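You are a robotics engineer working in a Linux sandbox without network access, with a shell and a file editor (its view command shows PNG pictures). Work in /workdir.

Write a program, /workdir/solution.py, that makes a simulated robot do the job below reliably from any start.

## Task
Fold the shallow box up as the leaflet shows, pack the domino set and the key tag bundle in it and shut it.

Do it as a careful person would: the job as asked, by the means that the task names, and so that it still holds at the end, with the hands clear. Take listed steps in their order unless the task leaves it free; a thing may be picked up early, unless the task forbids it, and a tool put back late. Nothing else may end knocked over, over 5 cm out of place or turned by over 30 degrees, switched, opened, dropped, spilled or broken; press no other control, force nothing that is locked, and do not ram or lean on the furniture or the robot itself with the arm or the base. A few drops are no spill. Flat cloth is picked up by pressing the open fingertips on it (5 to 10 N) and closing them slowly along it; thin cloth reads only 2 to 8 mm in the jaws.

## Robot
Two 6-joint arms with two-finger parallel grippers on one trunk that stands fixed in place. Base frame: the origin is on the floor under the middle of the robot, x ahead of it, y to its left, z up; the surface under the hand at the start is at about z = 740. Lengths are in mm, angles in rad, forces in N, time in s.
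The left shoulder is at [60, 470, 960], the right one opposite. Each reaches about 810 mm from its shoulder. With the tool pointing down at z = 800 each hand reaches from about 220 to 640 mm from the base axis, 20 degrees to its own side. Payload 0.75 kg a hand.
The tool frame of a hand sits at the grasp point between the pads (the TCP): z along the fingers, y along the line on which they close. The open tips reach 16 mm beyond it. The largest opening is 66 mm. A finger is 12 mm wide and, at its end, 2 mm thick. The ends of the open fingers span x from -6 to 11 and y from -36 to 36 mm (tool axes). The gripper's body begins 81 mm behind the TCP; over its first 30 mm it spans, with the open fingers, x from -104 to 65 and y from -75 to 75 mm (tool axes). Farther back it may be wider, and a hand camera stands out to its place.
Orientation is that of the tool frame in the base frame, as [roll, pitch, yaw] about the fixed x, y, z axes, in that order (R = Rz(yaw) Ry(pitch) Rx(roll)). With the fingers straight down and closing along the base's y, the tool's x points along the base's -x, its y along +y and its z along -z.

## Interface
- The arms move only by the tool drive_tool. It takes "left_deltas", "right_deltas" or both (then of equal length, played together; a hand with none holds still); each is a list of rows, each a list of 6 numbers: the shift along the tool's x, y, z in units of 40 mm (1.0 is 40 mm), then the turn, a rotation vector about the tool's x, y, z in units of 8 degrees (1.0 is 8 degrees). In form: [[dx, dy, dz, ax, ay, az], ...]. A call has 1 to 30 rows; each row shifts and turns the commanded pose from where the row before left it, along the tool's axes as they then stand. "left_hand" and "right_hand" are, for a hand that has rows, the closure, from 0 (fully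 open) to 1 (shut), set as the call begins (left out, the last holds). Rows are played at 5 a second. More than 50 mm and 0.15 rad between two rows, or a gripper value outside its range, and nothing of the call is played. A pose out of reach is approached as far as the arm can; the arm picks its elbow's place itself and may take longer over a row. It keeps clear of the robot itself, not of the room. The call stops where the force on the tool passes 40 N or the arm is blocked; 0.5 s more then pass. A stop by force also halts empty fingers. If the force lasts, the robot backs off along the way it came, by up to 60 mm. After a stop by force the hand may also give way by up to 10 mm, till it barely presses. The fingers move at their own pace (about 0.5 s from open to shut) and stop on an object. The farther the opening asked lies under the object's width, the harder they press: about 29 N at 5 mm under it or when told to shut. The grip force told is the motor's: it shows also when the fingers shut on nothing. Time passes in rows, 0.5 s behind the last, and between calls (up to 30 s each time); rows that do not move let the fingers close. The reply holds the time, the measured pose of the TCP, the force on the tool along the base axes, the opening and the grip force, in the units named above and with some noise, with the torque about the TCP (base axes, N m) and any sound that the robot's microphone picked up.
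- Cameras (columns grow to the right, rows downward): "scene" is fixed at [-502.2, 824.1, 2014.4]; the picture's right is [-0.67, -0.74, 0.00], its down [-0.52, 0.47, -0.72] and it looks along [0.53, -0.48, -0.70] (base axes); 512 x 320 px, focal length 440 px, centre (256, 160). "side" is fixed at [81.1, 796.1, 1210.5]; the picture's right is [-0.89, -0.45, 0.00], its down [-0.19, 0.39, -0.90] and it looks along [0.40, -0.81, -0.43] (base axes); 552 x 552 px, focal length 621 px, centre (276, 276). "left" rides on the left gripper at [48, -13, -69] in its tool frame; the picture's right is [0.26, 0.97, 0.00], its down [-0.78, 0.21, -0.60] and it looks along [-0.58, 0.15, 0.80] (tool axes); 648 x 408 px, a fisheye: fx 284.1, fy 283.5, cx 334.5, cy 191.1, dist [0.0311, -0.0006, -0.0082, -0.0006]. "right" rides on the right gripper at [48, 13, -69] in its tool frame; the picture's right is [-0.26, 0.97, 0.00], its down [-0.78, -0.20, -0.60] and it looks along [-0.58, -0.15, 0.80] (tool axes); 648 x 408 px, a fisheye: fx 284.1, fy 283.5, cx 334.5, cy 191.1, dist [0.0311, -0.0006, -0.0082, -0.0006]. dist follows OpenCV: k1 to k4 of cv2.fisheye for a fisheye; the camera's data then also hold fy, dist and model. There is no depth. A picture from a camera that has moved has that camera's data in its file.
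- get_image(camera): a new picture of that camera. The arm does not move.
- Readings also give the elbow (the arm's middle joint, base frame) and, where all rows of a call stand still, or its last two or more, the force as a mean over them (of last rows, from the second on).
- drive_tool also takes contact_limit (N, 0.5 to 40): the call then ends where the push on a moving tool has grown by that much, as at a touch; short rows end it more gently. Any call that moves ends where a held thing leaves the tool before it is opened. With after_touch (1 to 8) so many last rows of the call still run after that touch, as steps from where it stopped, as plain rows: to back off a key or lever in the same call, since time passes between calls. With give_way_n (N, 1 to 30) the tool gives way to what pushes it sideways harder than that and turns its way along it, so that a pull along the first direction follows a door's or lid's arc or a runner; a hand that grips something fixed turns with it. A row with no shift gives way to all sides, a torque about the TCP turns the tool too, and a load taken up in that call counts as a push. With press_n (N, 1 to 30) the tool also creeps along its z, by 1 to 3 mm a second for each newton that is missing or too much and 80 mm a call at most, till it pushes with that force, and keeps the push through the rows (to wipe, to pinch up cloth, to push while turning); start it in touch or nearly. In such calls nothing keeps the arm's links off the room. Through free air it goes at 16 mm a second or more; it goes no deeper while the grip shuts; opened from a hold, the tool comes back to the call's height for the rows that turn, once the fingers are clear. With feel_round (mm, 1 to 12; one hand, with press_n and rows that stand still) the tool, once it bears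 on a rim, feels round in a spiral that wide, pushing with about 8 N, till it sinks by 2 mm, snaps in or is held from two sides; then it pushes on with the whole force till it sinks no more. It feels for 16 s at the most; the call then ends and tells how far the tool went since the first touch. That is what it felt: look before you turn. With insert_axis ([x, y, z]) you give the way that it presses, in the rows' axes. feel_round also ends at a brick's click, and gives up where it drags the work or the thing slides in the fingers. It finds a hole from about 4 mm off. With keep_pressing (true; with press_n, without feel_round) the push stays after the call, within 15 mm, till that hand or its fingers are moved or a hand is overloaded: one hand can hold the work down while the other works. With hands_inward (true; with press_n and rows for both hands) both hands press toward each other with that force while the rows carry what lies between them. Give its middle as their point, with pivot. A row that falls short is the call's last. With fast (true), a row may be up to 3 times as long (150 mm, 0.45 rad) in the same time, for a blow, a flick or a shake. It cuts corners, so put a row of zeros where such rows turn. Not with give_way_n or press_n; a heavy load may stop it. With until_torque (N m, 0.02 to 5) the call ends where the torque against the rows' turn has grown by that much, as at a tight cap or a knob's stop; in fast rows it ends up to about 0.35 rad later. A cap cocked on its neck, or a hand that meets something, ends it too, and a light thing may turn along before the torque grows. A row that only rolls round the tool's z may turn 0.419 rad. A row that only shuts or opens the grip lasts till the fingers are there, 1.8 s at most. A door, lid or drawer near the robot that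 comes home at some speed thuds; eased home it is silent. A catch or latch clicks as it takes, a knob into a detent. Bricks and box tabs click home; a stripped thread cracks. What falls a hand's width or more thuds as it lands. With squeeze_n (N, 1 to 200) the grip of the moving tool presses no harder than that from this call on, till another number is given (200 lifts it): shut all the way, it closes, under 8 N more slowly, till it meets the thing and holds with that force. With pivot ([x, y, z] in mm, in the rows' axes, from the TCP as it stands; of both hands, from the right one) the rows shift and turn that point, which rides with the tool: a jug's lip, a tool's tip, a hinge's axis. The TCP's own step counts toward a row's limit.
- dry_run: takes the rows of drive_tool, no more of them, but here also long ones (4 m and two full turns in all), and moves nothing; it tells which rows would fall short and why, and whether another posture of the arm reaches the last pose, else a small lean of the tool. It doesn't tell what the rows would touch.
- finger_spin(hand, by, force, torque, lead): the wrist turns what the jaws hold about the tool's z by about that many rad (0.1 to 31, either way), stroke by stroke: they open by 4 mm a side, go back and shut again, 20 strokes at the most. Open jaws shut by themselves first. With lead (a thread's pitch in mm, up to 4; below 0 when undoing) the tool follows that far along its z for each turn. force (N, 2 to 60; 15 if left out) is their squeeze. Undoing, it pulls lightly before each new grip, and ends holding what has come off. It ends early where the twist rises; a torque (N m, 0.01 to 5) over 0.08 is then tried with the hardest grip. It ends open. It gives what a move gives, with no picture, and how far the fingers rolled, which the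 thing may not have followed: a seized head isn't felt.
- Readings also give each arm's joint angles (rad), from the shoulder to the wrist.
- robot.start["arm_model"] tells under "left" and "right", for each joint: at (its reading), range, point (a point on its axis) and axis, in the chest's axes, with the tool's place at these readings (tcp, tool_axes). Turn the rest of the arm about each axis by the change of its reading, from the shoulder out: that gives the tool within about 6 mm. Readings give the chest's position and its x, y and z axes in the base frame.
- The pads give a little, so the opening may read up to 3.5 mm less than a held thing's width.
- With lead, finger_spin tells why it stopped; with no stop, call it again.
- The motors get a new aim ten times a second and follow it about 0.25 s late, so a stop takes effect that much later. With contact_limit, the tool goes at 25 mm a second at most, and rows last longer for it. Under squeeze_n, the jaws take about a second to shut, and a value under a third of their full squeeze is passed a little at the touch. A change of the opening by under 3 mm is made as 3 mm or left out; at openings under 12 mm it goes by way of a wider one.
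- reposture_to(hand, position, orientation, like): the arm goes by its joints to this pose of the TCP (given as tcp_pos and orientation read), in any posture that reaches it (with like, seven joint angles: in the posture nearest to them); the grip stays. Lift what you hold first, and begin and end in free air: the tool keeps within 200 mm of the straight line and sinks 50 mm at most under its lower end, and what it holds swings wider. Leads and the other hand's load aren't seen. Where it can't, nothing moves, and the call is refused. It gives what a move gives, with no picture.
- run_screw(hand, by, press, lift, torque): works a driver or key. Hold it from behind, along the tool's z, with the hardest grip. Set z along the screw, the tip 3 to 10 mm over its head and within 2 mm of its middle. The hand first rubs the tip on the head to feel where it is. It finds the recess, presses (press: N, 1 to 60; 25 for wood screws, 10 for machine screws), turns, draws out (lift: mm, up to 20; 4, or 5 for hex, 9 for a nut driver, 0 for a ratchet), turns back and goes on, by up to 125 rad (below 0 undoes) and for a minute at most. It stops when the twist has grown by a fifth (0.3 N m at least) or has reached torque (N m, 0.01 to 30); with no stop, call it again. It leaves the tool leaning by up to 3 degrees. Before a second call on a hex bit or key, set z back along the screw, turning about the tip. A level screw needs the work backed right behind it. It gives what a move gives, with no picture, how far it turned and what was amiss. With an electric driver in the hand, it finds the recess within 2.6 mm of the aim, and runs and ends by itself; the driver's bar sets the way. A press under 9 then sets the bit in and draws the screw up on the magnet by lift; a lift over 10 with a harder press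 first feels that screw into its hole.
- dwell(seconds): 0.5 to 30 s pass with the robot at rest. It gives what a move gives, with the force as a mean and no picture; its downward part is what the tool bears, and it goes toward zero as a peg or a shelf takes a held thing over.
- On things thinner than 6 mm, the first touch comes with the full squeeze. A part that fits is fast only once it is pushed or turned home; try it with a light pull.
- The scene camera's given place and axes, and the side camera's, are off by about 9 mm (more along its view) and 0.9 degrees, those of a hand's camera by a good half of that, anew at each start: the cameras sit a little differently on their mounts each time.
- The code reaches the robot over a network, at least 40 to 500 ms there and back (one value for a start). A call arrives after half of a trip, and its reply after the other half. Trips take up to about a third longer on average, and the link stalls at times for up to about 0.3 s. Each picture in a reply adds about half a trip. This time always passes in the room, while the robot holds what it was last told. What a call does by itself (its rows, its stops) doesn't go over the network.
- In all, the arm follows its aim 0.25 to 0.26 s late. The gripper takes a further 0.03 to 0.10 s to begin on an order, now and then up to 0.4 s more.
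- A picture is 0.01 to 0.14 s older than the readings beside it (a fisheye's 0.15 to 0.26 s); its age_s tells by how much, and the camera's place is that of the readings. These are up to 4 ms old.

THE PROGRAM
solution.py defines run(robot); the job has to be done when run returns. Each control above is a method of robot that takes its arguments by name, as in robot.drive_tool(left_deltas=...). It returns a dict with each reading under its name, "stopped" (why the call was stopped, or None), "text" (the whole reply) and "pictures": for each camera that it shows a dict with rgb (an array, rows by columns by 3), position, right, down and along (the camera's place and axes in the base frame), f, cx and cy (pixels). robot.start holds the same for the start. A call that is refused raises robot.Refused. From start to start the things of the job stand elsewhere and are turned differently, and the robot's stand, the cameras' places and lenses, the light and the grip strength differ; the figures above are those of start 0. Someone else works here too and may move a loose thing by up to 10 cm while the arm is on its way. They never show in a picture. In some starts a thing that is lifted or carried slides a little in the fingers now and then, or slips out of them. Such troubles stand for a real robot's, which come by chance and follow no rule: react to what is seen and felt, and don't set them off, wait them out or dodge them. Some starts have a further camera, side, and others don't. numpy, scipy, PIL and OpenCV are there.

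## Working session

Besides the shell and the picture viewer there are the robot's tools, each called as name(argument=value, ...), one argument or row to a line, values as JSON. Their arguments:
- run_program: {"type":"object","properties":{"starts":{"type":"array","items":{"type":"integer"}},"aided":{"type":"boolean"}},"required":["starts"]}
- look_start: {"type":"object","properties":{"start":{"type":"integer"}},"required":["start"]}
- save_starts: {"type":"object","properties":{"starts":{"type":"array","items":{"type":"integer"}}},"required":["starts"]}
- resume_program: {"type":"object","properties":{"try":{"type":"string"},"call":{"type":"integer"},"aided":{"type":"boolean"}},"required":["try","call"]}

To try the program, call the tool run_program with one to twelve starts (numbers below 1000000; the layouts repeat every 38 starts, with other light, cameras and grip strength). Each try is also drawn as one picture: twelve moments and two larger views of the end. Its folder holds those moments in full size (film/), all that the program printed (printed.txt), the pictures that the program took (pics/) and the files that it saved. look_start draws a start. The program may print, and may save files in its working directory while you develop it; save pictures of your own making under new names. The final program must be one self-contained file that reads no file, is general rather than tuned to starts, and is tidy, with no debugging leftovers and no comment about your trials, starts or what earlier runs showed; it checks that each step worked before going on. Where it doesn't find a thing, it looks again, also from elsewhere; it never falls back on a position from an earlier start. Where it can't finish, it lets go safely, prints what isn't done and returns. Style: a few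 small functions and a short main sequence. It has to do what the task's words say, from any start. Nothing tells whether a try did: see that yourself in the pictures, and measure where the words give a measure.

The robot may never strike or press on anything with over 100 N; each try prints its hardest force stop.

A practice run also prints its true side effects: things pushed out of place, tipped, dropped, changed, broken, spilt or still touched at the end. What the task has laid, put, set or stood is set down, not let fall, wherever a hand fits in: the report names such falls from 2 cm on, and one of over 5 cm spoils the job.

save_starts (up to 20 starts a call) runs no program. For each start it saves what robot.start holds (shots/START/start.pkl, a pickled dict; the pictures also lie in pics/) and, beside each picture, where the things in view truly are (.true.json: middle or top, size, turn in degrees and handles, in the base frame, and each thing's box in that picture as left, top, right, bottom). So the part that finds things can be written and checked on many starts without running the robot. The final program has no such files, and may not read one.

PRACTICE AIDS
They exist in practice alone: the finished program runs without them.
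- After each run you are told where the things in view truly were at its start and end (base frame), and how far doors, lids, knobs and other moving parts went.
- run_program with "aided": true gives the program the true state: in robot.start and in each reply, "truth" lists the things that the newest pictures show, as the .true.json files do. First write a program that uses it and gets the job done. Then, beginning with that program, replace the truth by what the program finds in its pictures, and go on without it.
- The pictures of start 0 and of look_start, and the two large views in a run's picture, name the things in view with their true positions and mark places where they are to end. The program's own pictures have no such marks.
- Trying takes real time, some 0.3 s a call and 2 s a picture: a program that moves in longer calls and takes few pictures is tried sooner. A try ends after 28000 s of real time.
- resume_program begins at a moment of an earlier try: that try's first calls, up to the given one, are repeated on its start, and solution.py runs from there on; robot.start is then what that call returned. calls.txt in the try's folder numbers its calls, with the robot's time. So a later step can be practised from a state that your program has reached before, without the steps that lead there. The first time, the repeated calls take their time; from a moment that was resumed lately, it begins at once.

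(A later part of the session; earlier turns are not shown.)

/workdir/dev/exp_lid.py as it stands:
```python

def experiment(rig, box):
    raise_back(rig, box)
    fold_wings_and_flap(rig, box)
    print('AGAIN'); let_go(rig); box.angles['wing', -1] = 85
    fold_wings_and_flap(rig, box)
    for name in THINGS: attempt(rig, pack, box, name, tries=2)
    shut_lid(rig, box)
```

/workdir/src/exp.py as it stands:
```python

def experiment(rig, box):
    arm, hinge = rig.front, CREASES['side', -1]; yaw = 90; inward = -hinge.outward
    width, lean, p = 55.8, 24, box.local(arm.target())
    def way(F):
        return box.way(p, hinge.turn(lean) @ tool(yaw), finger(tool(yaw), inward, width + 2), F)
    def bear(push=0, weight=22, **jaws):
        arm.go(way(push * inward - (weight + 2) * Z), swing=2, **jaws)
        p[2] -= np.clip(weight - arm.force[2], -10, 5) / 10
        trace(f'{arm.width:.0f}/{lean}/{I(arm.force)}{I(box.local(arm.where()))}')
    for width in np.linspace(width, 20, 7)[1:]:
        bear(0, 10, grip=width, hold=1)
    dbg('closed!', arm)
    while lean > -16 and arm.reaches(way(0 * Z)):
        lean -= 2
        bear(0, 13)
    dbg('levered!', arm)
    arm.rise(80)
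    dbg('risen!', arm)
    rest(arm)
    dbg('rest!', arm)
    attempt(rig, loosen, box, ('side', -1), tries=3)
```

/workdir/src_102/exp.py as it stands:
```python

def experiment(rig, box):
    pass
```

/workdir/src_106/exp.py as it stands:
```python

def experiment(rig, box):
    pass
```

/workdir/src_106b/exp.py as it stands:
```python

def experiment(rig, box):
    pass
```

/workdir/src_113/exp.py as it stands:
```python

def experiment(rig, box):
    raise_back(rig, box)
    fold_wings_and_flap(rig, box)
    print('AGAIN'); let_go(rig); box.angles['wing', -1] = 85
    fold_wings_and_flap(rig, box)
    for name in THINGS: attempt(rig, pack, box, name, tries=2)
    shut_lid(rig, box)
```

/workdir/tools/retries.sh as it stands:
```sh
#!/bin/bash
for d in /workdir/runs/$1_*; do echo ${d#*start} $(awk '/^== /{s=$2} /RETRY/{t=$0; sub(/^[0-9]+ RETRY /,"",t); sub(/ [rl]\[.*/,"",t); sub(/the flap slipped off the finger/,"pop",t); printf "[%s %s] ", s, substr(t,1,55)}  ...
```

```bash
cd /workdir; cp dev/exp_lid.py src/exp.py; tools/build.sh "dict(tries=8)"
awk 'length>122' solution.py | head -3 | cut -c1-80
```

```text
        trace(f'{arm.width - length:.1f}/{arm.force[2]:.0f}' if jaws else f'{arm
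            dbg(f'w{angle:.0f} felt {hinge.angle(felt):.0f} e{I(felt - p)} m{I(m
    def __init__(s, robot): s.r = robot; s.start = robot.start; s.Refused = robo
```

run_program(
  starts=[5371,5377,5382,5387,5372,5374,5359,5361,5363,5368,5375,5384],
  aided=true,
)

```text
start 5371: the program ran to its end; ended at 1375 s after 1116 calls; force stops 0; side effects: none; picture: runs/116_start5371/film.png
truly, at the start (base frame, mm): shallow box middle [425.0, -68.0, 741.0], turned -10.0 degrees; domino set middle [697.0, -288.0, 753.0], turned -147.0 degrees; shallow box inside top [425.0, -66.0, 743.0], turned -10.0 degrees; key tag bundle middle [586.0, 337.0, 752.0], turned -77.0 degrees; shallow box left lid wing middle [373.0, 156.0, 741.0], turned to 0.0 degrees (shut 90.0, open 0.0); shallow box left back ear middle [344.0, 55.0, 741.0], turned to 0.0 degrees (shut 90.0, open 0.0); shallow box lid middle [462.0, 137.0, 741.0], turned to 0.0 degrees (shut 90.0, open 0.0); shallow box back wall middle [444.0, 37.0, 741.0], turned to -0.0 degrees (shut 90.0, open 0.0); shallow box left side middle [325.0, -50.0, 741.0], turned to -0.0 degrees (shut 90.0, open 0.0); shallow box lid flap middle [480.0, 232.0, 741.0], turned to 0.0 degrees (shut 90.0, open 0.0); shallow box right lid wing middle [553.0, 124.0, 741.0], turned to 0.0 degrees (shut 90.0, open 0.0); shallow box right back ear middle [544.0, 18.0, 741.0], turned to 0.0 degrees (shut 90.0, open 0.0); shallow box left front ear middle [306.0, -156.0, 741.0], turned to -0.0 degrees (shut 90.0, open 0.0); shallow box right side middle [525.0, -86.0, 741.0], turned to -0.0 degrees (shut 90.0, open 0.0); shallow box front wall middle [406.0, -173.0, 741.0], turned to -0.0 degrees (shut 90.0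, open 0.0); shallow box wall top middle [401.0, -201.0, 741.0], turned to -0.0 degrees (shut 90.0, open 0.0)
truly, at the end (base frame, mm): shallow box middle [408.0, -26.0, 741.0], turned -1.0 degrees; domino set middle [405.0, -49.0, 756.0], turned 179.0 degrees; shallow box inside top [408.0, -24.0, 743.0], turned -1.0 degrees; key tag bundle middle [409.0, 9.0, 755.0], turned -1.0 degrees; shallow box wall top middle [407.0, -105.0, 792.0], turned to 88.1 degrees (shut 90.0, open 0.0); shallow box front wall middle [407.0, -108.0, 767.0], turned to 89.4 degrees (shut 90.0, open 0.0); shallow box inner wall middle [407.0, -101.0, 767.0], turned to 91.1 degrees (shut 90.0, open 0.0); shallow box lid flap middle [407.0, -96.0, 765.0], turned to 85.3 degrees (shut 90.0, open 0.0); shallow box left back ear middle [361.0, 52.0, 766.0], turned to 91.6 degrees (shut 90.0, open 0.0); shallow box back wall middle [410.0, 56.0, 767.0], turned to 87.8 degrees (shut 90.0, open 0.0); shallow box left side middle [332.0, -25.0, 767.0], turned to 90.0 degrees (shut 90.0, open 0.0)
truly, parts that move: shallow box left lid wing turns from 90 (shut) to 0 (open) degrees: 0 at the start, 0 to 162.5 on the way, 97.1 at the end; shallow box left back ear turns from 90 (shut) to 0 (open) degrees: 0 at the start, -78.9 to 172 on the way, 91.6 at the end; shallow box lid turns from 90 (shut) to 0 (open) degrees: 0 at the start, -2 to 94.4 on the way, 94.4 at the end; shallow box back wall turns from 90 (shut) to 0 (open) degrees: -0 at the start, -0.3 to 90.9 on the way, 87.8 at the end; shallow box left side turns from 90 (shut) to 0 (open) degrees: -0 at the start, -0.1 to 161.1 on the way, 90 at the end; shallow box lid flap turns from 90 (shut) to 0 (open) degrees: 0 at the start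, 0 to 109.2 on the way, 85.3 at the end; shallow box right lid wing turns from 90 (shut) to 0 (open) degrees: 0 at the start, 0 to 162.5 on the way, 97.3 at the end; shallow box right back ear turns from 90 (shut) to 0 (open) degrees: 0 at the start, -78.9 to 172 on the way, 91.6 at the end
1115 at [408.7 -22.7 -0.9] back=87 lid=91 | d[0.4 -1.3 -0.1] LF85
ALL DONE
real 3174

start 5377: the program ran to its end; ended at 1459 s after 1200 calls; force stops 0; side effects: none; picture: runs/116_start5377/film.png
truly, at the start (base frame, mm): shallow box middle [397.0, -6.0, 741.0], turned 35.0 degrees; domino set middle [513.0, -436.0, 753.0], turned 157.0 degrees; shallow box inside top [396.0, -4.0, 743.0], turned 35.0 degrees; key tag bundle middle [389.0, 398.0, 752.0], turned 42.0 degrees; shallow box left front ear middle [376.0, -152.0, 741.0], turned to -0.0 degrees (shut 90.0, open 0.0); shallow box left side middle [314.0, -65.0, 741.0], turned to -0.0 degrees (shut 90.0, open 0.0); shallow box lid middle [276.0, 164.0, 741.0], turned to -0.0 degrees (shut 90.0, open 0.0); shallow box back wall middle [335.0, 81.0, 741.0], turned to -0.0 degrees (shut 90.0, open 0.0); shallow box right lid wing middle [349.0, 220.0, 741.0], turned to 0.0 degrees (shut 90.0, open 0.0); shallow box right back ear middle [418.0, 140.0, 741.0], turned to 0.0 degrees (shut 90.0, open 0.0); shallow box left lid wing middle [200.0, 114.0, 741.0], turned to 0.0 degrees (shut 90.0, open 0.0); shallow box front wall middle [458.0, -93.0, 741.0], turned to -0.0 degrees (shut 90.0, open 0.0); shallow box left back ear middle [252.0, 22.0, 741.0], turned to 0.0 degrees (shut 90.0, open 0.0); shallow box wall top middle [475.0, -116.0, 741.0], turned to -0.0 degrees (shut 90.0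, open 0.0); shallow box lid flap middle [220.0, 243.0, 741.0], turned to 0.0 degrees (shut 90.0, open 0.0); shallow box inner wall middle [491.0, -139.0, 741.0], turned to 0.0 degrees (shut 90.0, open 0.0)
truly, at the end (base frame, mm): shallow box middle [417.0, -17.0, 741.0], turned -1.0 degrees; domino set middle [416.0, -40.0, 756.0], turned 180.0 degrees; shallow box inside top [417.0, -15.0, 743.0], turned -1.0 degrees; key tag bundle middle [416.0, 16.0, 755.0], turned -1.0 degrees; shallow box wall top middle [416.0, -96.0, 792.0], turned to 88.0 degrees (shut 90.0, open 0.0); shallow box front wall middle [416.0, -99.0, 767.0], turned to 89.4 degrees (shut 90.0, open 0.0); shallow box inner wall middle [416.0, -92.0, 767.0], turned to 91.2 degrees (shut 90.0, open 0.0); shallow box lid flap middle [416.0, -87.0, 764.0], turned to 85.1 degrees (shut 90.0, open 0.0); shallow box right front ear middle [463.0, -96.0, 767.0], turned to 89.6 degrees (shut 90.0, open 0.0); shallow box left back ear middle [369.0, 61.0, 766.0], turned to 91.7 degrees (shut 90.0, open 0.0); shallow box back wall middle [418.0, 65.0, 767.0], turned to 87.8 degrees (shut 90.0, open 0.0); shallow box right back ear middle [466.0, 60.0, 766.0], turned to 91.8 degrees (shut 90.0, open 0.0)
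truly, parts that move: shallow box left front ear turns from 90 (shut) to 0 (open) degrees: -0 at the start, -78.8 to 145.7 on the way, 89.6 at the end; shallow box left side turns from 90 (shut) to 0 (open) degrees: -0 at the start, -0 to 160.9 on the way, 90 at the end; shallow box lid turns from 90 (shut) to 0 (open) degrees: -0 at the start, -1.9 to 94.6 on the way, 94.6 at the end; shallow box back wall turns from 90 (shut) to 0 (open) degrees: -0 at the start, -0.3 to 90.9 on the way, 87.8 at the end; shallow box right lid wing turns from 90 (shut) to 0 (open) degrees: 0 at the start, 0 to 165.9 on the way, 98.6 at the end; shallow box right back ear turns from 90 (shut) to 0 (open) degrees: 0 at the start, -78.9 to 172 on the way, 91.8 at the end; shallow box left lid wing turns from 90 (shut) to 0 (open) degrees: 0 at the start, 0 to 163.4 on the way, 97.6 at the end; shallow box front wall turns from 90 (shut) to 0 (open) degrees: -0 at the start, -0.1 to 90.6 on the way, 89.4 at the end
1199 at [416.1 -19.7 -1] back=86 lid=91 | d[-0.6 -0.5 0.2] LF85
ALL DONE
real 3363

start 5382: the program ran to its end; ended at 2030 s after 1394 calls; force stops 0; side effects: none; picture: runs/116_start5382/film.png
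truly, at the start (base frame, mm): shallow box middle [455.0, 21.0, 741.0], turned 159.0 degrees; domino set middle [456.0, -409.0, 753.0], turned -28.0 degrees; shallow box inside top [454.0, 19.0, 743.0], turned 159.0 degrees; key tag bundle middle [374.0, 296.0, 752.0], turned 52.0 degrees; shallow box lid middle [380.0, -174.0, 741.0], turned to 0.0 degrees (shut 90.0, open 0.0); shallow box right lid wing middle [294.0, -144.0, 741.0], turned to 0.0 degrees (shut 90.0, open 0.0); shallow box lid flap middle [345.0, -264.0, 741.0], turned to 0.0 degrees (shut 90.0, open 0.0); shallow box left lid wing middle [464.0, -210.0, 741.0], turned to 0.0 degrees (shut 90.0, open 0.0); shallow box back wall middle [416.0, -79.0, 741.0], turned to -0.0 degrees (shut 90.0, open 0.0); shallow box right front ear middle [398.0, 157.0, 741.0], turned to -0.0 degrees (shut 90.0, open 0.0); shallow box right back ear middle [322.0, -42.0, 741.0], turned to 0.0 degrees (shut 90.0, open 0.0); shallow box right side middle [360.0, 57.0, 741.0], turned to -0.0 degrees (shut 90.0, open 0.0); shallow box left back ear middle [511.0, -115.0, 741.0], turned to 0.0 degrees (shut 90.0, open 0.0); shallow box front wall middle [493.0, 120.0, 741.0], turned to -0.0 degrees (shut 90.0, open 0.0); shallow box wall top middle [503.0, 147.0, 741.0], turned to -0.0 degrees (shut 90.0, open 0.0); shallow box inner wall middle [513.0, 173.0, 741.0], turned to 0.0 degrees (shut 90.0, open 0.0)
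truly, at the end (base frame, mm): shallow box inside top [415.0, 10.0, 743.0], turned -179.0 degrees; shallow box wall top middle [413.0, 90.0, 792.0], turned to 86.4 degrees (shut 90.0, open 0.0); shallow box front wall middle [413.0, 93.0, 767.0], turned to 89.4 degrees (shut 90.0, open 0.0); shallow box inner wall middle [413.0, 86.0, 767.0], turned to 92.7 degrees (shut 90.0, open 0.0); shallow box lid flap middle [413.0, 81.0, 766.0], turned to 85.8 degrees (shut 90.0, open 0.0); shallow box right back ear middle [368.0, -68.0, 767.0], turned to 91.2 degrees (shut 90.0, open 0.0); shallow box back wall middle [417.0, -71.0, 767.0], turned to 87.8 degrees (shut 90.0, open 0.0)
truly, parts that move: shallow box lid turns from 90 (shut) to 0 (open) degrees: 0 at the start, -2 to 94 on the way, 94 at the end; shallow box right lid wing turns from 90 (shut) to 0 (open) degrees: 0 at the start, 0 to 156 on the way, 93.2 at the end; shallow box lid flap turns from 90 (shut) to 0 (open) degrees: 0 at the start, 0 to 110 on the way, 85.8 at the end; shallow box left lid wing turns from 90 (shut) to 0 (open) degrees: 0 at the start, 0 to 168.5 on the way, 100.4 at the end; shallow box back wall turns from 90 (shut) to 0 (open) degrees: -0 at the start, -0.1 to 90.9 on the way, 87.8 at the end; shallow box right front ear turns from 90 (shut) to 0 (open) degrees: -0 at the start, -77.9 to 148.4 on the way, 89.6 at the end; shallow box right back ear turns from 90 (shut) to 0 (open) degrees: 0 at the start, -77.8 to 172 on the way, 91.2 at the end; shallow box right side turns from 90 (shut) to 0 (open) degrees: -0 at the start, -0 to 160.6 on the way, 89.8 at the end
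1393 at [416.7 -18.7 -2.1] back=86 lid=91 | d[0.8 -0.5 -0.4] 
ALL DONE
real 4742

start 5387: the program ran to its end; ended at 1485 s after 1239 calls; force stops 0; side effects: none; picture: runs/116_start5387/film.png
truly, at the start (base frame, mm): shallow box middle [447.0, 23.0, 741.0], turned -157.0 degrees; domino set middle [490.0, -380.0, 753.0], turned 158.0 degrees; shallow box inside top [447.0, 21.0, 743.0], turned -157.0 degrees; key tag bundle middle [575.0, 338.0, 752.0], turned 1.0 degrees; shallow box right back ear middle [394.0, -114.0, 741.0], turned to 0.0 degrees (shut 90.0, open 0.0); shallow box right lid wing middle [444.0, -207.0, 741.0], turned to 0.0 degrees (shut 90.0, open 0.0); shallow box back wall middle [488.0, -76.0, 741.0], turned to -0.0 degrees (shut 90.0, open 0.0); shallow box right side middle [353.0, -16.0, 741.0], turned to -0.0 degrees (shut 90.0, open 0.0); shallow box lid middle [527.0, -169.0, 741.0], turned to 0.0 degrees (shut 90.0, open 0.0); shallow box inner wall middle [384.0, 173.0, 741.0], turned to 0.0 degrees (shut 90.0, open 0.0); shallow box wall top middle [395.0, 148.0, 741.0], turned to 0.0 degrees (shut 90.0, open 0.0); shallow box front wall middle [406.0, 121.0, 741.0], turned to -0.0 degrees (shut 90.0, open 0.0); shallow box lid flap middle [564.0, -259.0, 741.0], turned to 0.0 degrees (shut 90.0, open 0.0); shallow box right front ear middle [312.0, 83.0, 741.0], turned to -0.0 degrees (shut 90.0, open 0.0); shallow box left front ear middle [499.0, 161.0, 741.0], turned to -0.0 degrees (shut 90.0, open 0.0); shallow box left back ear middle [581.0, -36.0, 741.0], turned to 0.0 degrees (shut 90.0, open 0.0)
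truly, at the end (base frame, mm): shallow box middle [407.0, 24.0, 741.0], turned -180.0 degrees; shallow box inside top [407.0, 23.0, 743.0], turned -180.0 degrees; shallow box wall top middle [406.0, 103.0, 792.0], turned to 87.5 degrees (shut 90.0, open 0.0); shallow box front wall middle [406.0, 106.0, 767.0], turned to 89.4 degrees (shut 90.0, open 0.0); shallow box inner wall middle [406.0, 99.0, 767.0], turned to 91.7 degrees (shut 90.0, open 0.0); shallow box lid flap middle [406.0, 95.0, 768.0], turned to 86.3 degrees (shut 90.0, open 0.0); shallow box right back ear middle [359.0, -53.0, 766.0], turned to 91.6 degrees (shut 90.0, open 0.0); shallow box back wall middle [407.0, -58.0, 767.0], turned to 87.7 degrees (shut 90.0, open 0.0); shallow box right side middle [330.0, 24.0, 767.0], turned to 90.0 degrees (shut 90.0, open 0.0); shallow box right lid wing middle [337.0, 20.0, 771.0], turned to 97.2 degrees (shut 90.0, open 0.0); shallow box lid middle [407.0, 17.0, 790.0], turned to 93.5 degrees (shut 90.0, open 0.0)
truly, parts that move: shallow box right back ear turns from 90 (shut) to 0 (open) degrees: 0 at the start, -77.4 to 172 on the way, 91.6 at the end; shallow box right lid wing turns from 90 (shut) to 0 (open) degrees: 0 at the start, 0 to 162.8 on the way, 97.2 at the end; shallow box back wall turns from 90 (shut) to 0 (open) degrees: -0 at the start, -0 to 90.9 on the way, 87.7 at the end; shallow box right side turns from 90 (shut) to 0 (open) degrees: -0 at the start, -0.1 to 160.5 on the way, 90 at the end; shallow box lid turns from 90 (shut) to 0 (open) degrees: 0 at the start, -2.1 to 93.5 on the way, 93.5 at the end; shallow box inner wall turns from 90 (shut) to 0 (open) degrees: 0 at the start, -0.2 to 109.6 on the way, 91.7 at the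 end; shallow box wall top turns from 90 (shut) to 0 (open) degrees: 0 at the start, 0 to 97.9 on the way, 87.5 at the end; shallow box front wall turns from 90 (shut) to 0 (open) degrees: -0 at the start, -0.1 to 90.6 on the way, 89.4 at the end
1238 at [404.3 -25.1 -0.6] back=87 lid=91 | d[-0 -0.7 -0.8] LF86 lid94
ALL DONE
real 3350

start 5372: the program ran to its end; ended at 1562 s after 1143 calls; force stops 0; side effects: none; picture: runs/116_start5372/film.png
truly, at the start (base frame, mm): shallow box middle [438.0, -26.0, 741.0], turned -21.0 degrees; domino set middle [394.0, -369.0, 753.0], turned -66.0 degrees; shallow box inside top [439.0, -24.0, 743.0], turned -21.0 degrees; key tag bundle middle [452.0, 333.0, 752.0], turned -66.0 degrees; shallow box inner wall middle [379.0, -178.0, 741.0], turned to 0.0 degrees (shut 90.0, open 0.0); shallow box wall top middle [389.0, -152.0, 741.0], turned to -0.0 degrees (shut 90.0, open 0.0); shallow box front wall middle [399.0, -125.0, 741.0], turned to -0.0 degrees (shut 90.0, open 0.0); shallow box right front ear middle [494.0, -163.0, 741.0], turned to -0.0 degrees (shut 90.0, open 0.0); shallow box left front ear middle [305.0, -89.0, 741.0], turned to -0.0 degrees (shut 90.0, open 0.0); shallow box right side middle [533.0, -63.0, 741.0], turned to -0.0 degrees (shut 90.0, open 0.0); shallow box left side middle [344.0, 11.0, 741.0], turned to -0.0 degrees (shut 90.0, open 0.0); shallow box left back ear middle [383.0, 110.0, 741.0], turned to 0.0 degrees (shut 90.0, open 0.0); shallow box back wall middle [477.0, 74.0, 741.0], turned to -0.0 degrees (shut 90.0, open 0.0); shallow box left lid wing middle [431.0, 204.0, 741.0], turned to 0.0 degrees (shut 90.0, open 0.0); shallow box right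 back ear middle [572.0, 36.0, 741.0], turned to 0.0 degrees (shut 90.0, open 0.0); leaflet middle [728.0, -105.0, 873.0], turned -89.0 degrees
truly, at the end (base frame, mm): shallow box middle [417.0, -18.0, 741.0], turned -2.0 degrees; domino set middle [415.0, -40.0, 756.0], turned -3.0 degrees; shallow box inside top [417.0, -16.0, 743.0], turned -2.0 degrees; key tag bundle middle [419.0, 18.0, 755.0], turned -2.0 degrees; shallow box wall top middle [414.0, -96.0, 792.0], turned to 88.1 degrees (shut 90.0, open 0.0); shallow box front wall middle [414.0, -100.0, 767.0], turned to 89.4 degrees (shut 90.0, open 0.0); shallow box inner wall middle [414.0, -93.0, 767.0], turned to 91.1 degrees (shut 90.0, open 0.0); shallow box lid flap middle [414.0, -88.0, 766.0], turned to 85.7 degrees (shut 90.0, open 0.0); shallow box right front ear middle [461.0, -98.0, 767.0], turned to 89.6 degrees (shut 90.0, open 0.0); shallow box left back ear middle [371.0, 61.0, 766.0], turned to 91.5 degrees (shut 90.0, open 0.0); shallow box back wall middle [420.0, 65.0, 767.0], turned to 87.8 degrees (shut 90.0, open 0.0); shallow box right back ear middle [468.0, 58.0, 766.0], turned to 91.8 degrees (shut 90.0, open 0.0)
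truly, parts that move: shallow box inner wall turns from 90 (shut) to 0 (open) degrees: 0 at the start, -0.1 to 109 on the way, 91.1 at the end; shallow box wall top turns from 90 (shut) to 0 (open) degrees: -0 at the start, -0 to 97.8 on the way, 88.1 at the end; shallow box front wall turns from 90 (shut) to 0 (open) degrees: -0 at the start, -0.1 to 90.7 on the way, 89.4 at the end; shallow box right front ear turns from 90 (shut) to 0 (open) degrees: -0 at the start, -78.8 to 146.6 on the way, 89.6 at the end; shallow box left front ear turns from 90 (shut) to 0 (open) degrees: -0 at the start, -78 to 146.6 on the way, 89.6 at the end; shallow box right side turns from 90 (shut) to 0 (open) degrees: -0 at the start, -0 to 160.9 on the way, 90 at the end; shallow box left side turns from 90 (shut) to 0 (open) degrees: -0 at the start, -0 to 160.7 on the way, 90 at the end; shallow box left back ear turns from 90 (shut) to 0 (open) degrees: 0 at the start, -78 to 172 on the way, 91.5 at the end
1142 at [417.1 -22 -2.5] back=87 lid=91 | d[-0.3 -2.1 0.1] lid94
ALL DONE
real 3539

start 5374: the program ran to its end; ended at 1472 s after 1185 calls; force stops 0; side effects: none; picture: runs/116_start5374/film.png
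truly, at the start (base frame, mm): shallow box middle [497.0, -24.0, 741.0], turned 9.0 degrees; domino set middle [695.0, -352.0, 753.0], turned 124.0 degrees; shallow box inside top [497.0, -23.0, 743.0], turned 9.0 degrees; key tag bundle middle [613.0, 325.0, 752.0], turned -62.0 degrees; shallow box left back ear middle [380.0, 64.0, 741.0], turned to 0.0 degrees (shut 90.0, open 0.0); shallow box left lid wing middle [373.0, 170.0, 741.0], turned to 0.0 degrees (shut 90.0, open 0.0); shallow box lid middle [464.0, 181.0, 741.0], turned to 0.0 degrees (shut 90.0, open 0.0); shallow box back wall middle [480.0, 81.0, 741.0], turned to -0.0 degrees (shut 90.0, open 0.0); shallow box left side middle [397.0, -41.0, 741.0], turned to -0.0 degrees (shut 90.0, open 0.0); shallow box lid flap middle [448.0, 277.0, 741.0], turned to 0.0 degrees (shut 90.0, open 0.0); shallow box right lid wing middle [553.0, 199.0, 741.0], turned to 0.0 degrees (shut 90.0, open 0.0); shallow box right back ear middle [580.0, 97.0, 741.0], turned to 0.0 degrees (shut 90.0, open 0.0); shallow box left front ear middle [414.0, -147.0, 741.0], turned to -0.0 degrees (shut 90.0, open 0.0); shallow box right side middle [598.0, -8.0, 741.0], turned to -0.0 degrees (shut 90.0, open 0.0); shallow box front wall middle [514.0, -130.0, 741.0], turned to -0.0 degrees (shut 90.0, open 0.0); shallow box wall top middle [519.0, -158.0, 741.0], turned to -0.0 degrees (shut 90.0, open 0.0)
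truly, at the end (base frame, mm): shallow box middle [441.0, -10.0, 741.0], turned 0.0 degrees; domino set middle [444.0, -35.0, 756.0], turned 179.0 degrees; shallow box inside top [441.0, -9.0, 743.0], turned 0.0 degrees; key tag bundle middle [443.0, 25.0, 755.0], turned -1.0 degrees; shallow box wall top middle [440.0, -89.0, 792.0], turned to 88.0 degrees (shut 90.0, open 0.0); shallow box front wall middle [440.0, -92.0, 767.0], turned to 89.4 degrees (shut 90.0, open 0.0); shallow box inner wall middle [440.0, -85.0, 767.0], turned to 91.2 degrees (shut 90.0, open 0.0); shallow box lid flap middle [440.0, -81.0, 768.0], turned to 86.4 degrees (shut 90.0, open 0.0); shallow box left back ear middle [393.0, 68.0, 767.0], turned to 91.6 degrees (shut 90.0, open 0.0); shallow box back wall middle [442.0, 72.0, 767.0], turned to 87.7 degrees (shut 90.0, open 0.0); shallow box right back ear middle [490.0, 66.0, 766.0], turned to 92.3 degrees (shut 90.0, open 0.0)
truly, parts that move: shallow box left back ear turns from 90 (shut) to 0 (open) degrees: 0 at the start, -78 to 172 on the way, 91.6 at the end; shallow box left lid wing turns from 90 (shut) to 0 (open) degrees: 0 at the start, -0.1 to 158.4 on the way, 94.4 at the end; shallow box lid turns from 90 (shut) to 0 (open) degrees: 0 at the start, -2.1 to 93.4 on the way, 93.4 at the end; shallow box back wall turns from 90 (shut) to 0 (open) degrees: -0 at the start, -0.5 to 90.9 on the way, 87.7 at the end; shallow box left side turns from 90 (shut) to 0 (open) degrees: -0 at the start, -2.7 to 160.7 on the way, 89.9 at the end; shallow box lid flap turns from 90 (shut) to 0 (open) degrees: 0 at the start, 0 to 109.5 on the way, 86.4 at the end; shallow box right lid wing turns from 90 (shut) to 0 (open) degrees: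 0 at the start, 0 to 168.4 on the way, 100 at the end; shallow box right back ear turns from 90 (shut) to 0 (open) degrees: 0 at the start, -78.6 to 172 on the way, 92.3 at the end
1184 at [436.9 -13.6 -0.6] back=87 lid=91 | d[0 -0.5 -0.8] 
ALL DONE
real 3324

start 5359: the program ran to its end; ended at 2109 s after 1328 calls; force stops 0; side effects: none; picture: runs/116_start5359/film.png
truly, at the start (base frame, mm): shallow box middle [442.0, -202.0, 741.0], turned 9.0 degrees; domino set middle [521.0, -442.0, 753.0], turned 25.0 degrees; shallow box inside top [442.0, -201.0, 743.0], turned 9.0 degrees; key tag bundle middle [576.0, 280.0, 752.0], turned 99.0 degrees; shallow box lid flap middle [395.0, 99.0, 741.0], turned to 0.0 degrees (shut 90.0, open 0.0); shallow box left lid wing middle [319.0, -7.0, 741.0], turned to 0.0 degrees (shut 90.0, open 0.0); shallow box lid middle [410.0, 4.0, 741.0], turned to 0.0 degrees (shut 90.0, open 0.0); shallow box right lid wing middle [500.0, 21.0, 741.0], turned to 0.0 degrees (shut 90.0, open 0.0); shallow box left back ear middle [325.0, -113.0, 741.0], turned to 0.0 degrees (shut 90.0, open 0.0); shallow box back wall middle [426.0, -97.0, 741.0], turned to -0.0 degrees (shut 90.0, open 0.0); shallow box left side middle [342.0, -218.0, 741.0], turned to -0.0 degrees (shut 90.0, open 0.0); shallow box left front ear middle [358.0, -324.0, 741.0], turned to -0.0 degrees (shut 90.0, open 0.0); shallow box right back ear middle [526.0, -82.0, 741.0], turned to 0.0 degrees (shut 90.0, open 0.0); shallow box front wall middle [459.0, -308.0, 741.0], turned to -0.0 degrees (shut 90.0, open 0.0); shallow box wall top middle [463.0, -336.0, 741.0], turned to -0.0 degrees (shut 90.0, open 0.0); shallow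 box inner wall middle [467.0, -363.0, 741.0], turned to 0.0 degrees (shut 90.0, open 0.0)
truly, at the end (base frame, mm): shallow box middle [416.0, -15.0, 741.0], turned -1.0 degrees; domino set middle [415.0, -38.0, 756.0], turned 0.0 degrees; shallow box inside top [416.0, -13.0, 743.0], turned -1.0 degrees; key tag bundle middle [418.0, 21.0, 755.0], turned 179.0 degrees; shallow box wall top middle [415.0, -93.0, 792.0], turned to 86.4 degrees (shut 90.0, open 0.0); shallow box front wall middle [415.0, -96.0, 767.0], turned to 89.4 degrees (shut 90.0, open 0.0); shallow box inner wall middle [415.0, -89.0, 767.0], turned to 92.7 degrees (shut 90.0, open 0.0); shallow box lid flap middle [415.0, -85.0, 765.0], turned to 85.2 degrees (shut 90.0, open 0.0); shallow box left back ear middle [369.0, 65.0, 766.0], turned to 89.7 degrees (shut 90.0, open 0.0); shallow box back wall middle [418.0, 68.0, 767.0], turned to 87.6 degrees (shut 90.0, open 0.0); shallow box right back ear middle [466.0, 63.0, 766.0], turned to 89.9 degrees (shut 90.0, open 0.0)
truly, parts that move: shallow box lid flap turns from 90 (shut) to 0 (open) degrees: 0 at the start, 0 to 110.7 on the way, 85.2 at the end; shallow box left lid wing turns from 90 (shut) to 0 (open) degrees: 0 at the start, 0 to 147.4 on the way, 87.9 at the end; shallow box lid turns from 90 (shut) to 0 (open) degrees: 0 at the start, -1.9 to 94.5 on the way, 94.5 at the end; shallow box right lid wing turns from 90 (shut) to 0 (open) degrees: 0 at the start, 0 to 171.7 on the way, 89.6 at the end; shallow box left back ear turns from 90 (shut) to 0 (open) degrees: 0 at the start, -78.3 to 172 on the way, 89.7 at the end; shallow box back wall turns from 90 (shut) to 0 (open) degrees: -0 at the start, -0.3 to 90.9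 on the way, 87.6 at the end; shallow box left side turns from 90 (shut) to 0 (open) degrees: -0 at the start, -0 to 160.8 on the way, 90 at the end; shallow box left front ear turns from 90 (shut) to 0 (open) degrees: -0 at the start, -78.3 to 147.2 on the way, 89.6 at the end
1327 at [418.2 -16.8 -1.1] back=84 lid=93 | d[2 0.9 0] LF85
ALL DONE
real 4981

start 5361: the program ran to its end; ended at 1488 s after 1124 calls; force stops 0; side effects: none; picture: runs/116_start5361/film.png
truly, at the start (base frame, mm): shallow box middle [431.0, -98.0, 741.0], turned -1.0 degrees; domino set middle [525.0, -395.0, 753.0], turned -78.0 degrees; shallow box inside top [431.0, -96.0, 743.0], turned -1.0 degrees; key tag bundle middle [453.0, 314.0, 752.0], turned -81.0 degrees; shallow box inner wall middle [428.0, -261.0, 741.0], turned to 0.0 degrees (shut 90.0, open 0.0); shallow box wall top middle [429.0, -233.0, 741.0], turned to -0.0 degrees (shut 90.0, open 0.0); shallow box front wall middle [429.0, -205.0, 741.0], turned to -0.0 degrees (shut 90.0, open 0.0); shallow box right front ear middle [531.0, -207.0, 741.0], turned to -0.0 degrees (shut 90.0, open 0.0); shallow box left back ear middle [331.0, 10.0, 741.0], turned to 0.0 degrees (shut 90.0, open 0.0); shallow box left lid wing middle [343.0, 115.0, 741.0], turned to 0.0 degrees (shut 90.0, open 0.0); shallow box left front ear middle [328.0, -204.0, 741.0], turned to -0.0 degrees (shut 90.0, open 0.0); shallow box back wall middle [432.0, 9.0, 741.0], turned to -0.0 degrees (shut 90.0, open 0.0); shallow box lid middle [434.0, 110.0, 741.0], turned to 0.0 degrees (shut 90.0, open 0.0); shallow box left side middle [329.0, -96.0, 741.0], turned to -0.0 degrees (shut 90.0, open 0.0); shallow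 box lid flap middle [435.0, 207.0, 741.0], turned to 0.0 degrees (shut 90.0, open 0.0); shallow box right lid wing middle [525.0, 112.0, 741.0], turned to 0.0 degrees (shut 90.0, open 0.0)
truly, at the end (base frame, mm): shallow box middle [415.0, -16.0, 741.0], turned -1.0 degrees; domino set middle [414.0, -39.0, 756.0], turned 0.0 degrees; shallow box inside top [415.0, -14.0, 743.0], turned -1.0 degrees; key tag bundle middle [413.0, 19.0, 755.0], turned -1.0 degrees; shallow box wall top middle [414.0, -94.0, 792.0], turned to 88.2 degrees (shut 90.0, open 0.0); shallow box front wall middle [414.0, -98.0, 767.0], turned to 89.4 degrees (shut 90.0, open 0.0); shallow box inner wall middle [414.0, -91.0, 767.0], turned to 91.0 degrees (shut 90.0, open 0.0); shallow box lid flap middle [414.0, -86.0, 766.0], turned to 85.7 degrees (shut 90.0, open 0.0); shallow box right front ear middle [461.0, -95.0, 766.0], turned to 89.6 degrees (shut 90.0, open 0.0); shallow box left back ear middle [367.0, 62.0, 766.0], turned to 91.8 degrees (shut 90.0, open 0.0); shallow box back wall middle [416.0, 67.0, 767.0], turned to 87.8 degrees (shut 90.0, open 0.0); shallow box right back ear middle [464.0, 61.0, 766.0], turned to 92.1 degrees (shut 90.0, open 0.0)
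truly, parts that move: shallow box inner wall turns from 90 (shut) to 0 (open) degrees: 0 at the start, -0.6 to 109.2 on the way, 91 at the end; shallow box wall top turns from 90 (shut) to 0 (open) degrees: -0 at the start, -0.1 to 97.8 on the way, 88.2 at the end; shallow box front wall turns from 90 (shut) to 0 (open) degrees: -0 at the start, -0.1 to 90.6 on the way, 89.4 at the end; shallow box right front ear turns from 90 (shut) to 0 (open) degrees: -0 at the start, -78.4 to 148.1 on the way, 89.6 at the end; shallow box left back ear turns from 90 (shut) to 0 (open) degrees: 0 at the start, -76.9 to 172 on the way, 91.8 at the end; shallow box left lid wing turns from 90 (shut) to 0 (open) degrees: 0 at the start, 0 to 162 on the way, 96.8 at the end; shallow box left front ear turns from 90 (shut) to 0 (open) degrees: -0 at the start, -77 to 148.9 on the way, 89.6 at the end; shallow box back wall turns from 90 (shut) to 0 (open) degrees: -0 at the start, -0.3 to 90.9 on the way, 87.8 at the end
1123 at [415.7 -17.9 -1] back=88 lid=90 | d[0.4 0.1 0.1] 
ALL DONE
real 3303

start 5363: the program ran to its end; ended at 1737 s after 1077 calls; force stops 0; side effects: none; picture: runs/116_start5363/film.png
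truly, at the start (base frame, mm): shallow box middle [452.0, -153.0, 741.0], turned 15.0 degrees; domino set middle [411.0, -473.0, 753.0], turned -146.0 degrees; shallow box inside top [451.0, -151.0, 743.0], turned 15.0 degrees; key tag bundle middle [492.0, 309.0, 752.0], turned 12.0 degrees; shallow box left front ear middle [381.0, -283.0, 741.0], turned to -0.0 degrees (shut 90.0, open 0.0); shallow box inner wall middle [493.0, -311.0, 741.0], turned to 0.0 degrees (shut 90.0, open 0.0); shallow box wall top middle [486.0, -284.0, 741.0], turned to -0.0 degrees (shut 90.0, open 0.0); shallow box front wall middle [479.0, -256.0, 741.0], turned to -0.0 degrees (shut 90.0, open 0.0); shallow box left side middle [353.0, -179.0, 741.0], turned to -0.0 degrees (shut 90.0, open 0.0); shallow box left lid wing middle [310.0, 28.0, 741.0], turned to 0.0 degrees (shut 90.0, open 0.0); shallow box lid middle [399.0, 48.0, 741.0], turned to 0.0 degrees (shut 90.0, open 0.0); shallow box right front ear middle [577.0, -231.0, 741.0], turned to -0.0 degrees (shut 90.0, open 0.0); shallow box lid flap middle [375.0, 142.0, 741.0], turned to 0.0 degrees (shut 90.0, open 0.0); shallow box back wall middle [425.0, -50.0, 741.0], turned to -0.0 degrees (shut 90.0, open 0.0); shallow box left back ear middle [327.0, -76.0, 741.0], turned to 0.0 degrees (shut 90.0, open 0.0); shallow box right lid wing middle [486.0, 75.0, 741.0], turned to 0.0 degrees (shut 90.0, open 0.0)
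truly, at the end (base frame, mm): shallow box middle [413.0, -21.0, 741.0], turned 0.0 degrees; domino set middle [415.0, -44.0, 756.0], turned 180.0 degrees; shallow box inside top [413.0, -19.0, 743.0], turned 0.0 degrees; key tag bundle middle [412.0, 12.0, 755.0], turned 0.0 degrees; shallow box wall top middle [413.0, -99.0, 792.0], turned to 88.0 degrees (shut 90.0, open 0.0); shallow box front wall middle [413.0, -103.0, 767.0], turned to 89.4 degrees (shut 90.0, open 0.0); shallow box inner wall middle [413.0, -95.0, 767.0], turned to 91.2 degrees (shut 90.0, open 0.0); shallow box lid flap middle [413.0, -91.0, 765.0], turned to 85.4 degrees (shut 90.0, open 0.0); shallow box left back ear middle [364.0, 57.0, 766.0], turned to 91.8 degrees (shut 90.0, open 0.0); shallow box back wall middle [413.0, 62.0, 767.0], turned to 87.8 degrees (shut 90.0, open 0.0); shallow box left side middle [337.0, -21.0, 767.0], turned to 90.0 degrees (shut 90.0, open 0.0)
truly, parts that move: shallow box left front ear turns from 90 (shut) to 0 (open) degrees: -0 at the start, -78.9 to 146.8 on the way, 89.6 at the end; shallow box inner wall turns from 90 (shut) to 0 (open) degrees: 0 at the start, -0.3 to 109.7 on the way, 91.2 at the end; shallow box wall top turns from 90 (shut) to 0 (open) degrees: -0 at the start, -0 to 97.6 on the way, 88 at the end; shallow box front wall turns from 90 (shut) to 0 (open) degrees: -0 at the start, -0.1 to 90.7 on the way, 89.4 at the end; shallow box left side turns from 90 (shut) to 0 (open) degrees: -0 at the start, -0 to 161 on the way, 90 at the end; shallow box left lid wing turns from 90 (shut) to 0 (open) degrees: 0 at the start, 0 to 164 on the way, 97.8 at the end; shallow box lid turns from 90 (shut) to 0 (open) degrees: 0 at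 the start, -1.9 to 94.4 on the way, 94.4 at the end; shallow box right front ear turns from 90 (shut) to 0 (open) degrees: -0 at the start, -78.3 to 146.2 on the way, 89.6 at the end
1076 at [415.2 -18.8 0.3] back=87 lid=91 | d[-1 -0.2 0.3] LF85
ALL DONE
real 3842

start 5368: the program ran to its end; ended at 1612 s after 1039 calls; force stops 0; side effects: none; picture: runs/116_start5368/film.png
truly, at the start (base frame, mm): shallow box middle [455.0, -137.0, 741.0], turned 3.0 degrees; domino set middle [467.0, -433.0, 753.0], turned -119.0 degrees; shallow box inside top [455.0, -135.0, 743.0], turned 3.0 degrees; key tag bundle middle [423.0, 266.0, 752.0], turned 46.0 degrees; shallow box left lid wing middle [352.0, 69.0, 741.0], turned to 0.0 degrees (shut 90.0, open 0.0); shallow box left front ear middle [360.0, -250.0, 741.0], turned to -0.0 degrees (shut 90.0, open 0.0); shallow box lid middle [443.0, 71.0, 741.0], turned to 0.0 degrees (shut 90.0, open 0.0); shallow box left side middle [354.0, -143.0, 741.0], turned to -0.0 degrees (shut 90.0, open 0.0); shallow box left back ear middle [348.0, -37.0, 741.0], turned to 0.0 degrees (shut 90.0, open 0.0); shallow box front wall middle [461.0, -243.0, 741.0], turned to -0.0 degrees (shut 90.0, open 0.0); shallow box lid flap middle [438.0, 168.0, 741.0], turned to 0.0 degrees (shut 90.0, open 0.0); shallow box wall top middle [463.0, -272.0, 741.0], turned to -0.0 degrees (shut 90.0, open 0.0); shallow box back wall middle [449.0, -30.0, 741.0], turned to -0.0 degrees (shut 90.0, open 0.0); shallow box inner wall middle [465.0, -300.0, 741.0], turned to 0.0 degrees (shut 90.0, open 0.0); shallow box right lid wing middle [534.0, 80.0, 741.0], turned to 0.0 degrees (shut 90.0, open 0.0); shallow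 box right front ear middle [563.0, -238.0, 741.0], turned to -0.0 degrees (shut 90.0, open 0.0)
truly, at the end (base frame, mm): shallow box middle [410.0, -27.0, 741.0], turned 1.0 degrees; domino set middle [409.0, -52.0, 756.0], turned -179.0 degrees; shallow box inside top [410.0, -25.0, 743.0], turned 1.0 degrees; key tag bundle middle [410.0, 10.0, 755.0], turned 1.0 degrees; shallow box wall top middle [412.0, -105.0, 792.0], turned to 88.1 degrees (shut 90.0, open 0.0); shallow box front wall middle [412.0, -109.0, 767.0], turned to 89.4 degrees (shut 90.0, open 0.0); shallow box inner wall middle [412.0, -101.0, 767.0], turned to 91.1 degrees (shut 90.0, open 0.0); shallow box lid flap middle [412.0, -97.0, 766.0], turned to 85.6 degrees (shut 90.0, open 0.0); shallow box left back ear middle [360.0, 50.0, 766.0], turned to 91.6 degrees (shut 90.0, open 0.0); shallow box back wall middle [408.0, 56.0, 767.0], turned to 87.8 degrees (shut 90.0, open 0.0); shallow box right back ear middle [456.0, 51.0, 766.0], turned to 92.3 degrees (shut 90.0, open 0.0); shallow box left side middle [334.0, -28.0, 767.0], turned to 90.0 degrees (shut 90.0, open 0.0); shallow box left lid wing middle [339.0, -24.0, 770.0], turned to 94.2 degrees (shut 90.0, open 0.0); shallow box lid middle [410.0, -20.0, 789.0], turned to 94.1 degrees (shut 90.0, open 0.0)
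truly, parts that move: shallow box left lid wing turns from 90 (shut) to 0 (open) degrees: 0 at the start, 0 to 157.5 on the way, 94.2 at the end; shallow box left front ear turns from 90 (shut) to 0 (open) degrees: -0 at the start, -78.6 to 147.5 on the way, 89.6 at the end; shallow box lid turns from 90 (shut) to 0 (open) degrees: 0 at the start, -1.9 to 94.1 on the way, 94.1 at the end; shallow box left side turns from 90 (shut) to 0 (open) degrees: -0 at the start, -0 to 160.8 on the way, 90 at the end; shallow box left back ear turns from 90 (shut) to 0 (open) degrees: 0 at the start, -78.5 to 172 on the way, 91.6 at the end; shallow box front wall turns from 90 (shut) to 0 (open) degrees: -0 at the start, -0.1 to 90.7 on the way, 89.4 at the end; shallow box lid flap turns from 90 (shut) to 0 (open) degrees: 0 at the start, 0 to 109.6 on the way, 85.6 at the end; shallow box wall top turns from 90 (shut) to 0 (open) degrees: -0 at the start, -0 to 98 on the way, 88.1 at the end
1038 at [404.6 -25 1.3] back=84 lid=93 | d[-1 -0.4 -0.1] lid94
ALL DONE
real 3592

start 5375: the program ran to its end; ended at 1488 s after 1177 calls; force stops 0; side effects: none; picture: runs/116_start5375/film.png
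truly, at the start (base frame, mm): shallow box middle [479.0, -3.0, 741.0], turned -8.0 degrees; domino set middle [410.0, -356.0, 753.0], turned 129.0 degrees; shallow box inside top [479.0, -1.0, 743.0], turned -8.0 degrees; key tag bundle middle [647.0, 209.0, 752.0], turned -100.0 degrees; shallow box inner wall middle [457.0, -164.0, 741.0], turned to 0.0 degrees (shut 90.0, open 0.0); shallow box left front ear middle [364.0, -96.0, 741.0], turned to -0.0 degrees (shut 90.0, open 0.0); shallow box wall top middle [461.0, -137.0, 741.0], turned to -0.0 degrees (shut 90.0, open 0.0); shallow box front wall middle [465.0, -108.0, 741.0], turned to -0.0 degrees (shut 90.0, open 0.0); shallow box left back ear middle [392.0, 116.0, 741.0], turned to 0.0 degrees (shut 90.0, open 0.0); shallow box left side middle [378.0, 11.0, 741.0], turned to -0.0 degrees (shut 90.0, open 0.0); shallow box left lid wing middle [416.0, 219.0, 741.0], turned to 0.0 degrees (shut 90.0, open 0.0); shallow box right front ear middle [565.0, -122.0, 741.0], turned to -0.0 degrees (shut 90.0, open 0.0); shallow box back wall middle [493.0, 103.0, 741.0], turned to -0.0 degrees (shut 90.0, open 0.0); shallow box lid middle [506.0, 204.0, 741.0], turned to 0.0 degrees (shut 90.0, open 0.0); shallow box right side middle [580.0, -16.0, 741.0], turned to -0.0 degrees (shut 90.0, open 0.0); shallow box lid flap middle [519.0, 300.0, 741.0], turned to 0.0 degrees (shut 90.0, open 0.0)
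truly, at the end (base frame, mm): shallow box middle [416.0, -17.0, 741.0], turned -1.0 degrees; domino set middle [416.0, -40.0, 756.0], turned 180.0 degrees; shallow box inside top [416.0, -15.0, 743.0], turned -1.0 degrees; key tag bundle middle [415.0, 17.0, 755.0], turned 180.0 degrees; shallow box wall top middle [414.0, -95.0, 792.0], turned to 88.0 degrees (shut 90.0, open 0.0); shallow box front wall middle [414.0, -98.0, 767.0], turned to 89.4 degrees (shut 90.0, open 0.0); shallow box inner wall middle [414.0, -91.0, 767.0], turned to 91.2 degrees (shut 90.0, open 0.0); shallow box lid flap middle [414.0, -87.0, 766.0], turned to 85.6 degrees (shut 90.0, open 0.0); shallow box left back ear middle [369.0, 62.0, 766.0], turned to 91.1 degrees (shut 90.0, open 0.0); shallow box back wall middle [418.0, 66.0, 767.0], turned to 87.7 degrees (shut 90.0, open 0.0); shallow box right back ear middle [466.0, 60.0, 766.0], turned to 91.3 degrees (shut 90.0, open 0.0)
truly, parts that move: shallow box inner wall turns from 90 (shut) to 0 (open) degrees: 0 at the start, -0.2 to 109.6 on the way, 91.2 at the end; shallow box left front ear turns from 90 (shut) to 0 (open) degrees: -0 at the start, -78.6 to 148.9 on the way, 89.6 at the end; shallow box wall top turns from 90 (shut) to 0 (open) degrees: -0 at the start, -0 to 97.6 on the way, 88 at the end; shallow box front wall turns from 90 (shut) to 0 (open) degrees: -0 at the start, -0.1 to 90.6 on the way, 89.4 at the end; shallow box left back ear turns from 90 (shut) to 0 (open) degrees: 0 at the start, -78.5 to 172 on the way, 91.1 at the end; shallow box left side turns from 90 (shut) to 0 (open) degrees: -0 at the start, -0 to 160.8 on the way, 90 at the end; shallow box left lid wing turns from 90 (shut) to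 0 (open) degrees: 0 at the start, 0 to 159.7 on the way, 94.9 at the end; shallow box right front ear turns from 90 (shut) to 0 (open) degrees: -0 at the start, -78.9 to 147.1 on the way, 89.6 at the end
1176 at [416.3 -18.9 -1.6] back=85 lid=92 | d[0 -0.1 -0.9] lid94
ALL DONE
real 3416

start 5384: the program ran to its end; ended at 1356 s after 1148 calls; force stops 0; side effects: none; picture: runs/116_start5384/film.png
truly, at the start (base frame, mm): shallow box middle [453.0, -17.0, 741.0], turned -10.0 degrees; domino set middle [444.0, -399.0, 753.0], turned 100.0 degrees; shallow box inside top [453.0, -16.0, 743.0], turned -10.0 degrees; key tag bundle middle [577.0, 327.0, 752.0], turned -4.0 degrees; shallow box left back ear middle [370.0, 104.0, 741.0], turned to 0.0 degrees (shut 90.0, open 0.0); shallow box left lid wing middle [398.0, 206.0, 741.0], turned to 0.0 degrees (shut 90.0, open 0.0); shallow box back wall middle [470.0, 88.0, 741.0], turned to -0.0 degrees (shut 90.0, open 0.0); shallow box lid middle [487.0, 188.0, 741.0], turned to 0.0 degrees (shut 90.0, open 0.0); shallow box left side middle [352.0, 0.0, 741.0], turned to -0.0 degrees (shut 90.0, open 0.0); shallow box inner wall middle [425.0, -178.0, 741.0], turned to 0.0 degrees (shut 90.0, open 0.0); shallow box wall top middle [430.0, -151.0, 741.0], turned to -0.0 degrees (shut 90.0, open 0.0); shallow box left front ear middle [334.0, -106.0, 741.0], turned to -0.0 degrees (shut 90.0, open 0.0); shallow box front wall middle [435.0, -123.0, 741.0], turned to -0.0 degrees (shut 90.0, open 0.0); shallow box lid flap middle [504.0, 283.0, 741.0], turned to 0.0 degrees (shut 90.0, open 0.0); shallow box right back ear middle [570.0, 70.0, 741.0], turned to 0.0 degrees (shut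 90.0, open 0.0); shallow box right lid wing middle [578.0, 176.0, 741.0], turned to 0.0 degrees (shut 90.0, open 0.0)
truly, at the end (base frame, mm): shallow box middle [415.0, -11.0, 741.0], turned 1.0 degrees; domino set middle [415.0, -36.0, 756.0], turned -180.0 degrees; shallow box inside top [415.0, -9.0, 743.0], turned 1.0 degrees; key tag bundle middle [414.0, 24.0, 755.0], turned 0.0 degrees; shallow box wall top middle [416.0, -90.0, 792.0], turned to 88.1 degrees (shut 90.0, open 0.0); shallow box front wall middle [416.0, -93.0, 767.0], turned to 89.4 degrees (shut 90.0, open 0.0); shallow box inner wall middle [416.0, -86.0, 767.0], turned to 91.0 degrees (shut 90.0, open 0.0); shallow box lid flap middle [416.0, -81.0, 764.0], turned to 85.1 degrees (shut 90.0, open 0.0); shallow box left back ear middle [366.0, 66.0, 766.0], turned to 91.2 degrees (shut 90.0, open 0.0); shallow box right front ear middle [463.0, -89.0, 767.0], turned to 89.6 degrees (shut 90.0, open 0.0); shallow box back wall middle [415.0, 71.0, 767.0], turned to 87.8 degrees (shut 90.0, open 0.0); shallow box right back ear middle [463.0, 67.0, 766.0], turned to 91.0 degrees (shut 90.0, open 0.0)
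truly, parts that move: shallow box left back ear turns from 90 (shut) to 0 (open) degrees: 0 at the start, -78.3 to 172 on the way, 91.2 at the end; shallow box left lid wing turns from 90 (shut) to 0 (open) degrees: 0 at the start, 0 to 160.5 on the way, 95.6 at the end; shallow box back wall turns from 90 (shut) to 0 (open) degrees: -0 at the start, -0.6 to 90.9 on the way, 87.8 at the end; shallow box lid turns from 90 (shut) to 0 (open) degrees: 0 at the start, -1.9 to 94.7 on the way, 94.7 at the end; shallow box left side turns from 90 (shut) to 0 (open) degrees: -0 at the start, -0 to 160.8 on the way, 90 at the end; shallow box inner wall turns from 90 (shut) to 0 (open) degrees: 0 at the start, 0 to 109.6 on the way, 91 at the end; shallow box wall top turns from 90 (shut) to 0 (open) degrees: -0 at the start, -0 to 97.7 on the way, 88.1 at the end; shallow box left front ear turns from 90 (shut) to 0 (open) degrees: -0 at the start, -78.3 to 145.3 on the way, 89.6 at the end
1147 at [415.9 -12.7 0.5] back=87 lid=91 | d[0.2 -0.7 -0.9] 
ALL DONE
real 3119
```

```bash
cd /workdir; rm -rf src_116; cp -r src src_116; tools/retries.sh 116 | cut -c1-420; for d in runs/116_*; do echo ${d#*start} $(grep -h "w+=.* w-=" $d/out.txt | sed 's/.*flap/flap/' | cut -c1-90 | tr '\n' ';'); done
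```

```text
5359 [17 the wings and the flap do not stay in] ALL DONE
5361 [0 the domino set has slipped out of the hand] [19 the key tag bundle has slipped out of the hand] ALL DONE
5363 ALL DONE
5368 ALL DONE
5371 ALL DONE
5372 [1 the key tag bundle has slipped out of the hand] ALL DONE
5374 ALL DONE
5375 [18 the domino set is not between the fingers] ALL DONE
5377 [11 pop] [12 pop] ALL DONE
5382 [4 pop] [17 the wings and the flap do not stay in] ALL DONE
5384 [3 pop] [3 pop] ALL DONE
5387 [2 pop] ALL DONE
5359 flap=65 w+=91 w-=26 | d[-0.1 0.6 0.3] LF64 WT88;
5361 flap=64 w+=101 w-=98 | d[0.6 -0 -0.3] LF64;
5363 flap=65 w+=102 w-=98 | d[-0.9 -0.1 0.8] LF64 WT88;
5368 flap=65 w+=101 w-=98 | d[-1.6 -0.5 -0.7] LF64 WT88;
5371 flap=64 w+=99 w-=98 | d[-1.2 0.2 0.6] LF64;
5372 flap=64 w+=100 w-=98 | d[-1.3 -1.6 0.2] LF64;
5374 flap=64 w+=101 w-=98 | d[-0.3 -0.5 -0.7] LF64;
5375 flap=65 w+=98 w-=98 | d[-0.2 0.1 -0.2] LF64;
5377 flap=64 w+=100 w-=98 | d[-1.1 -0.4 0] LF64 WT88;
5382 flap=63 w+=102 w-=75 | d[-0.3 -1 0.7] LF64 WT88;
5384 flap=64 w+=101 w-=98 | d[-0.4 -1.7 -0.7] LF64 WT88;
5387 flap=63 w+=101 w-=98 | d[0.2 0.2 -0.6] LF64;
```

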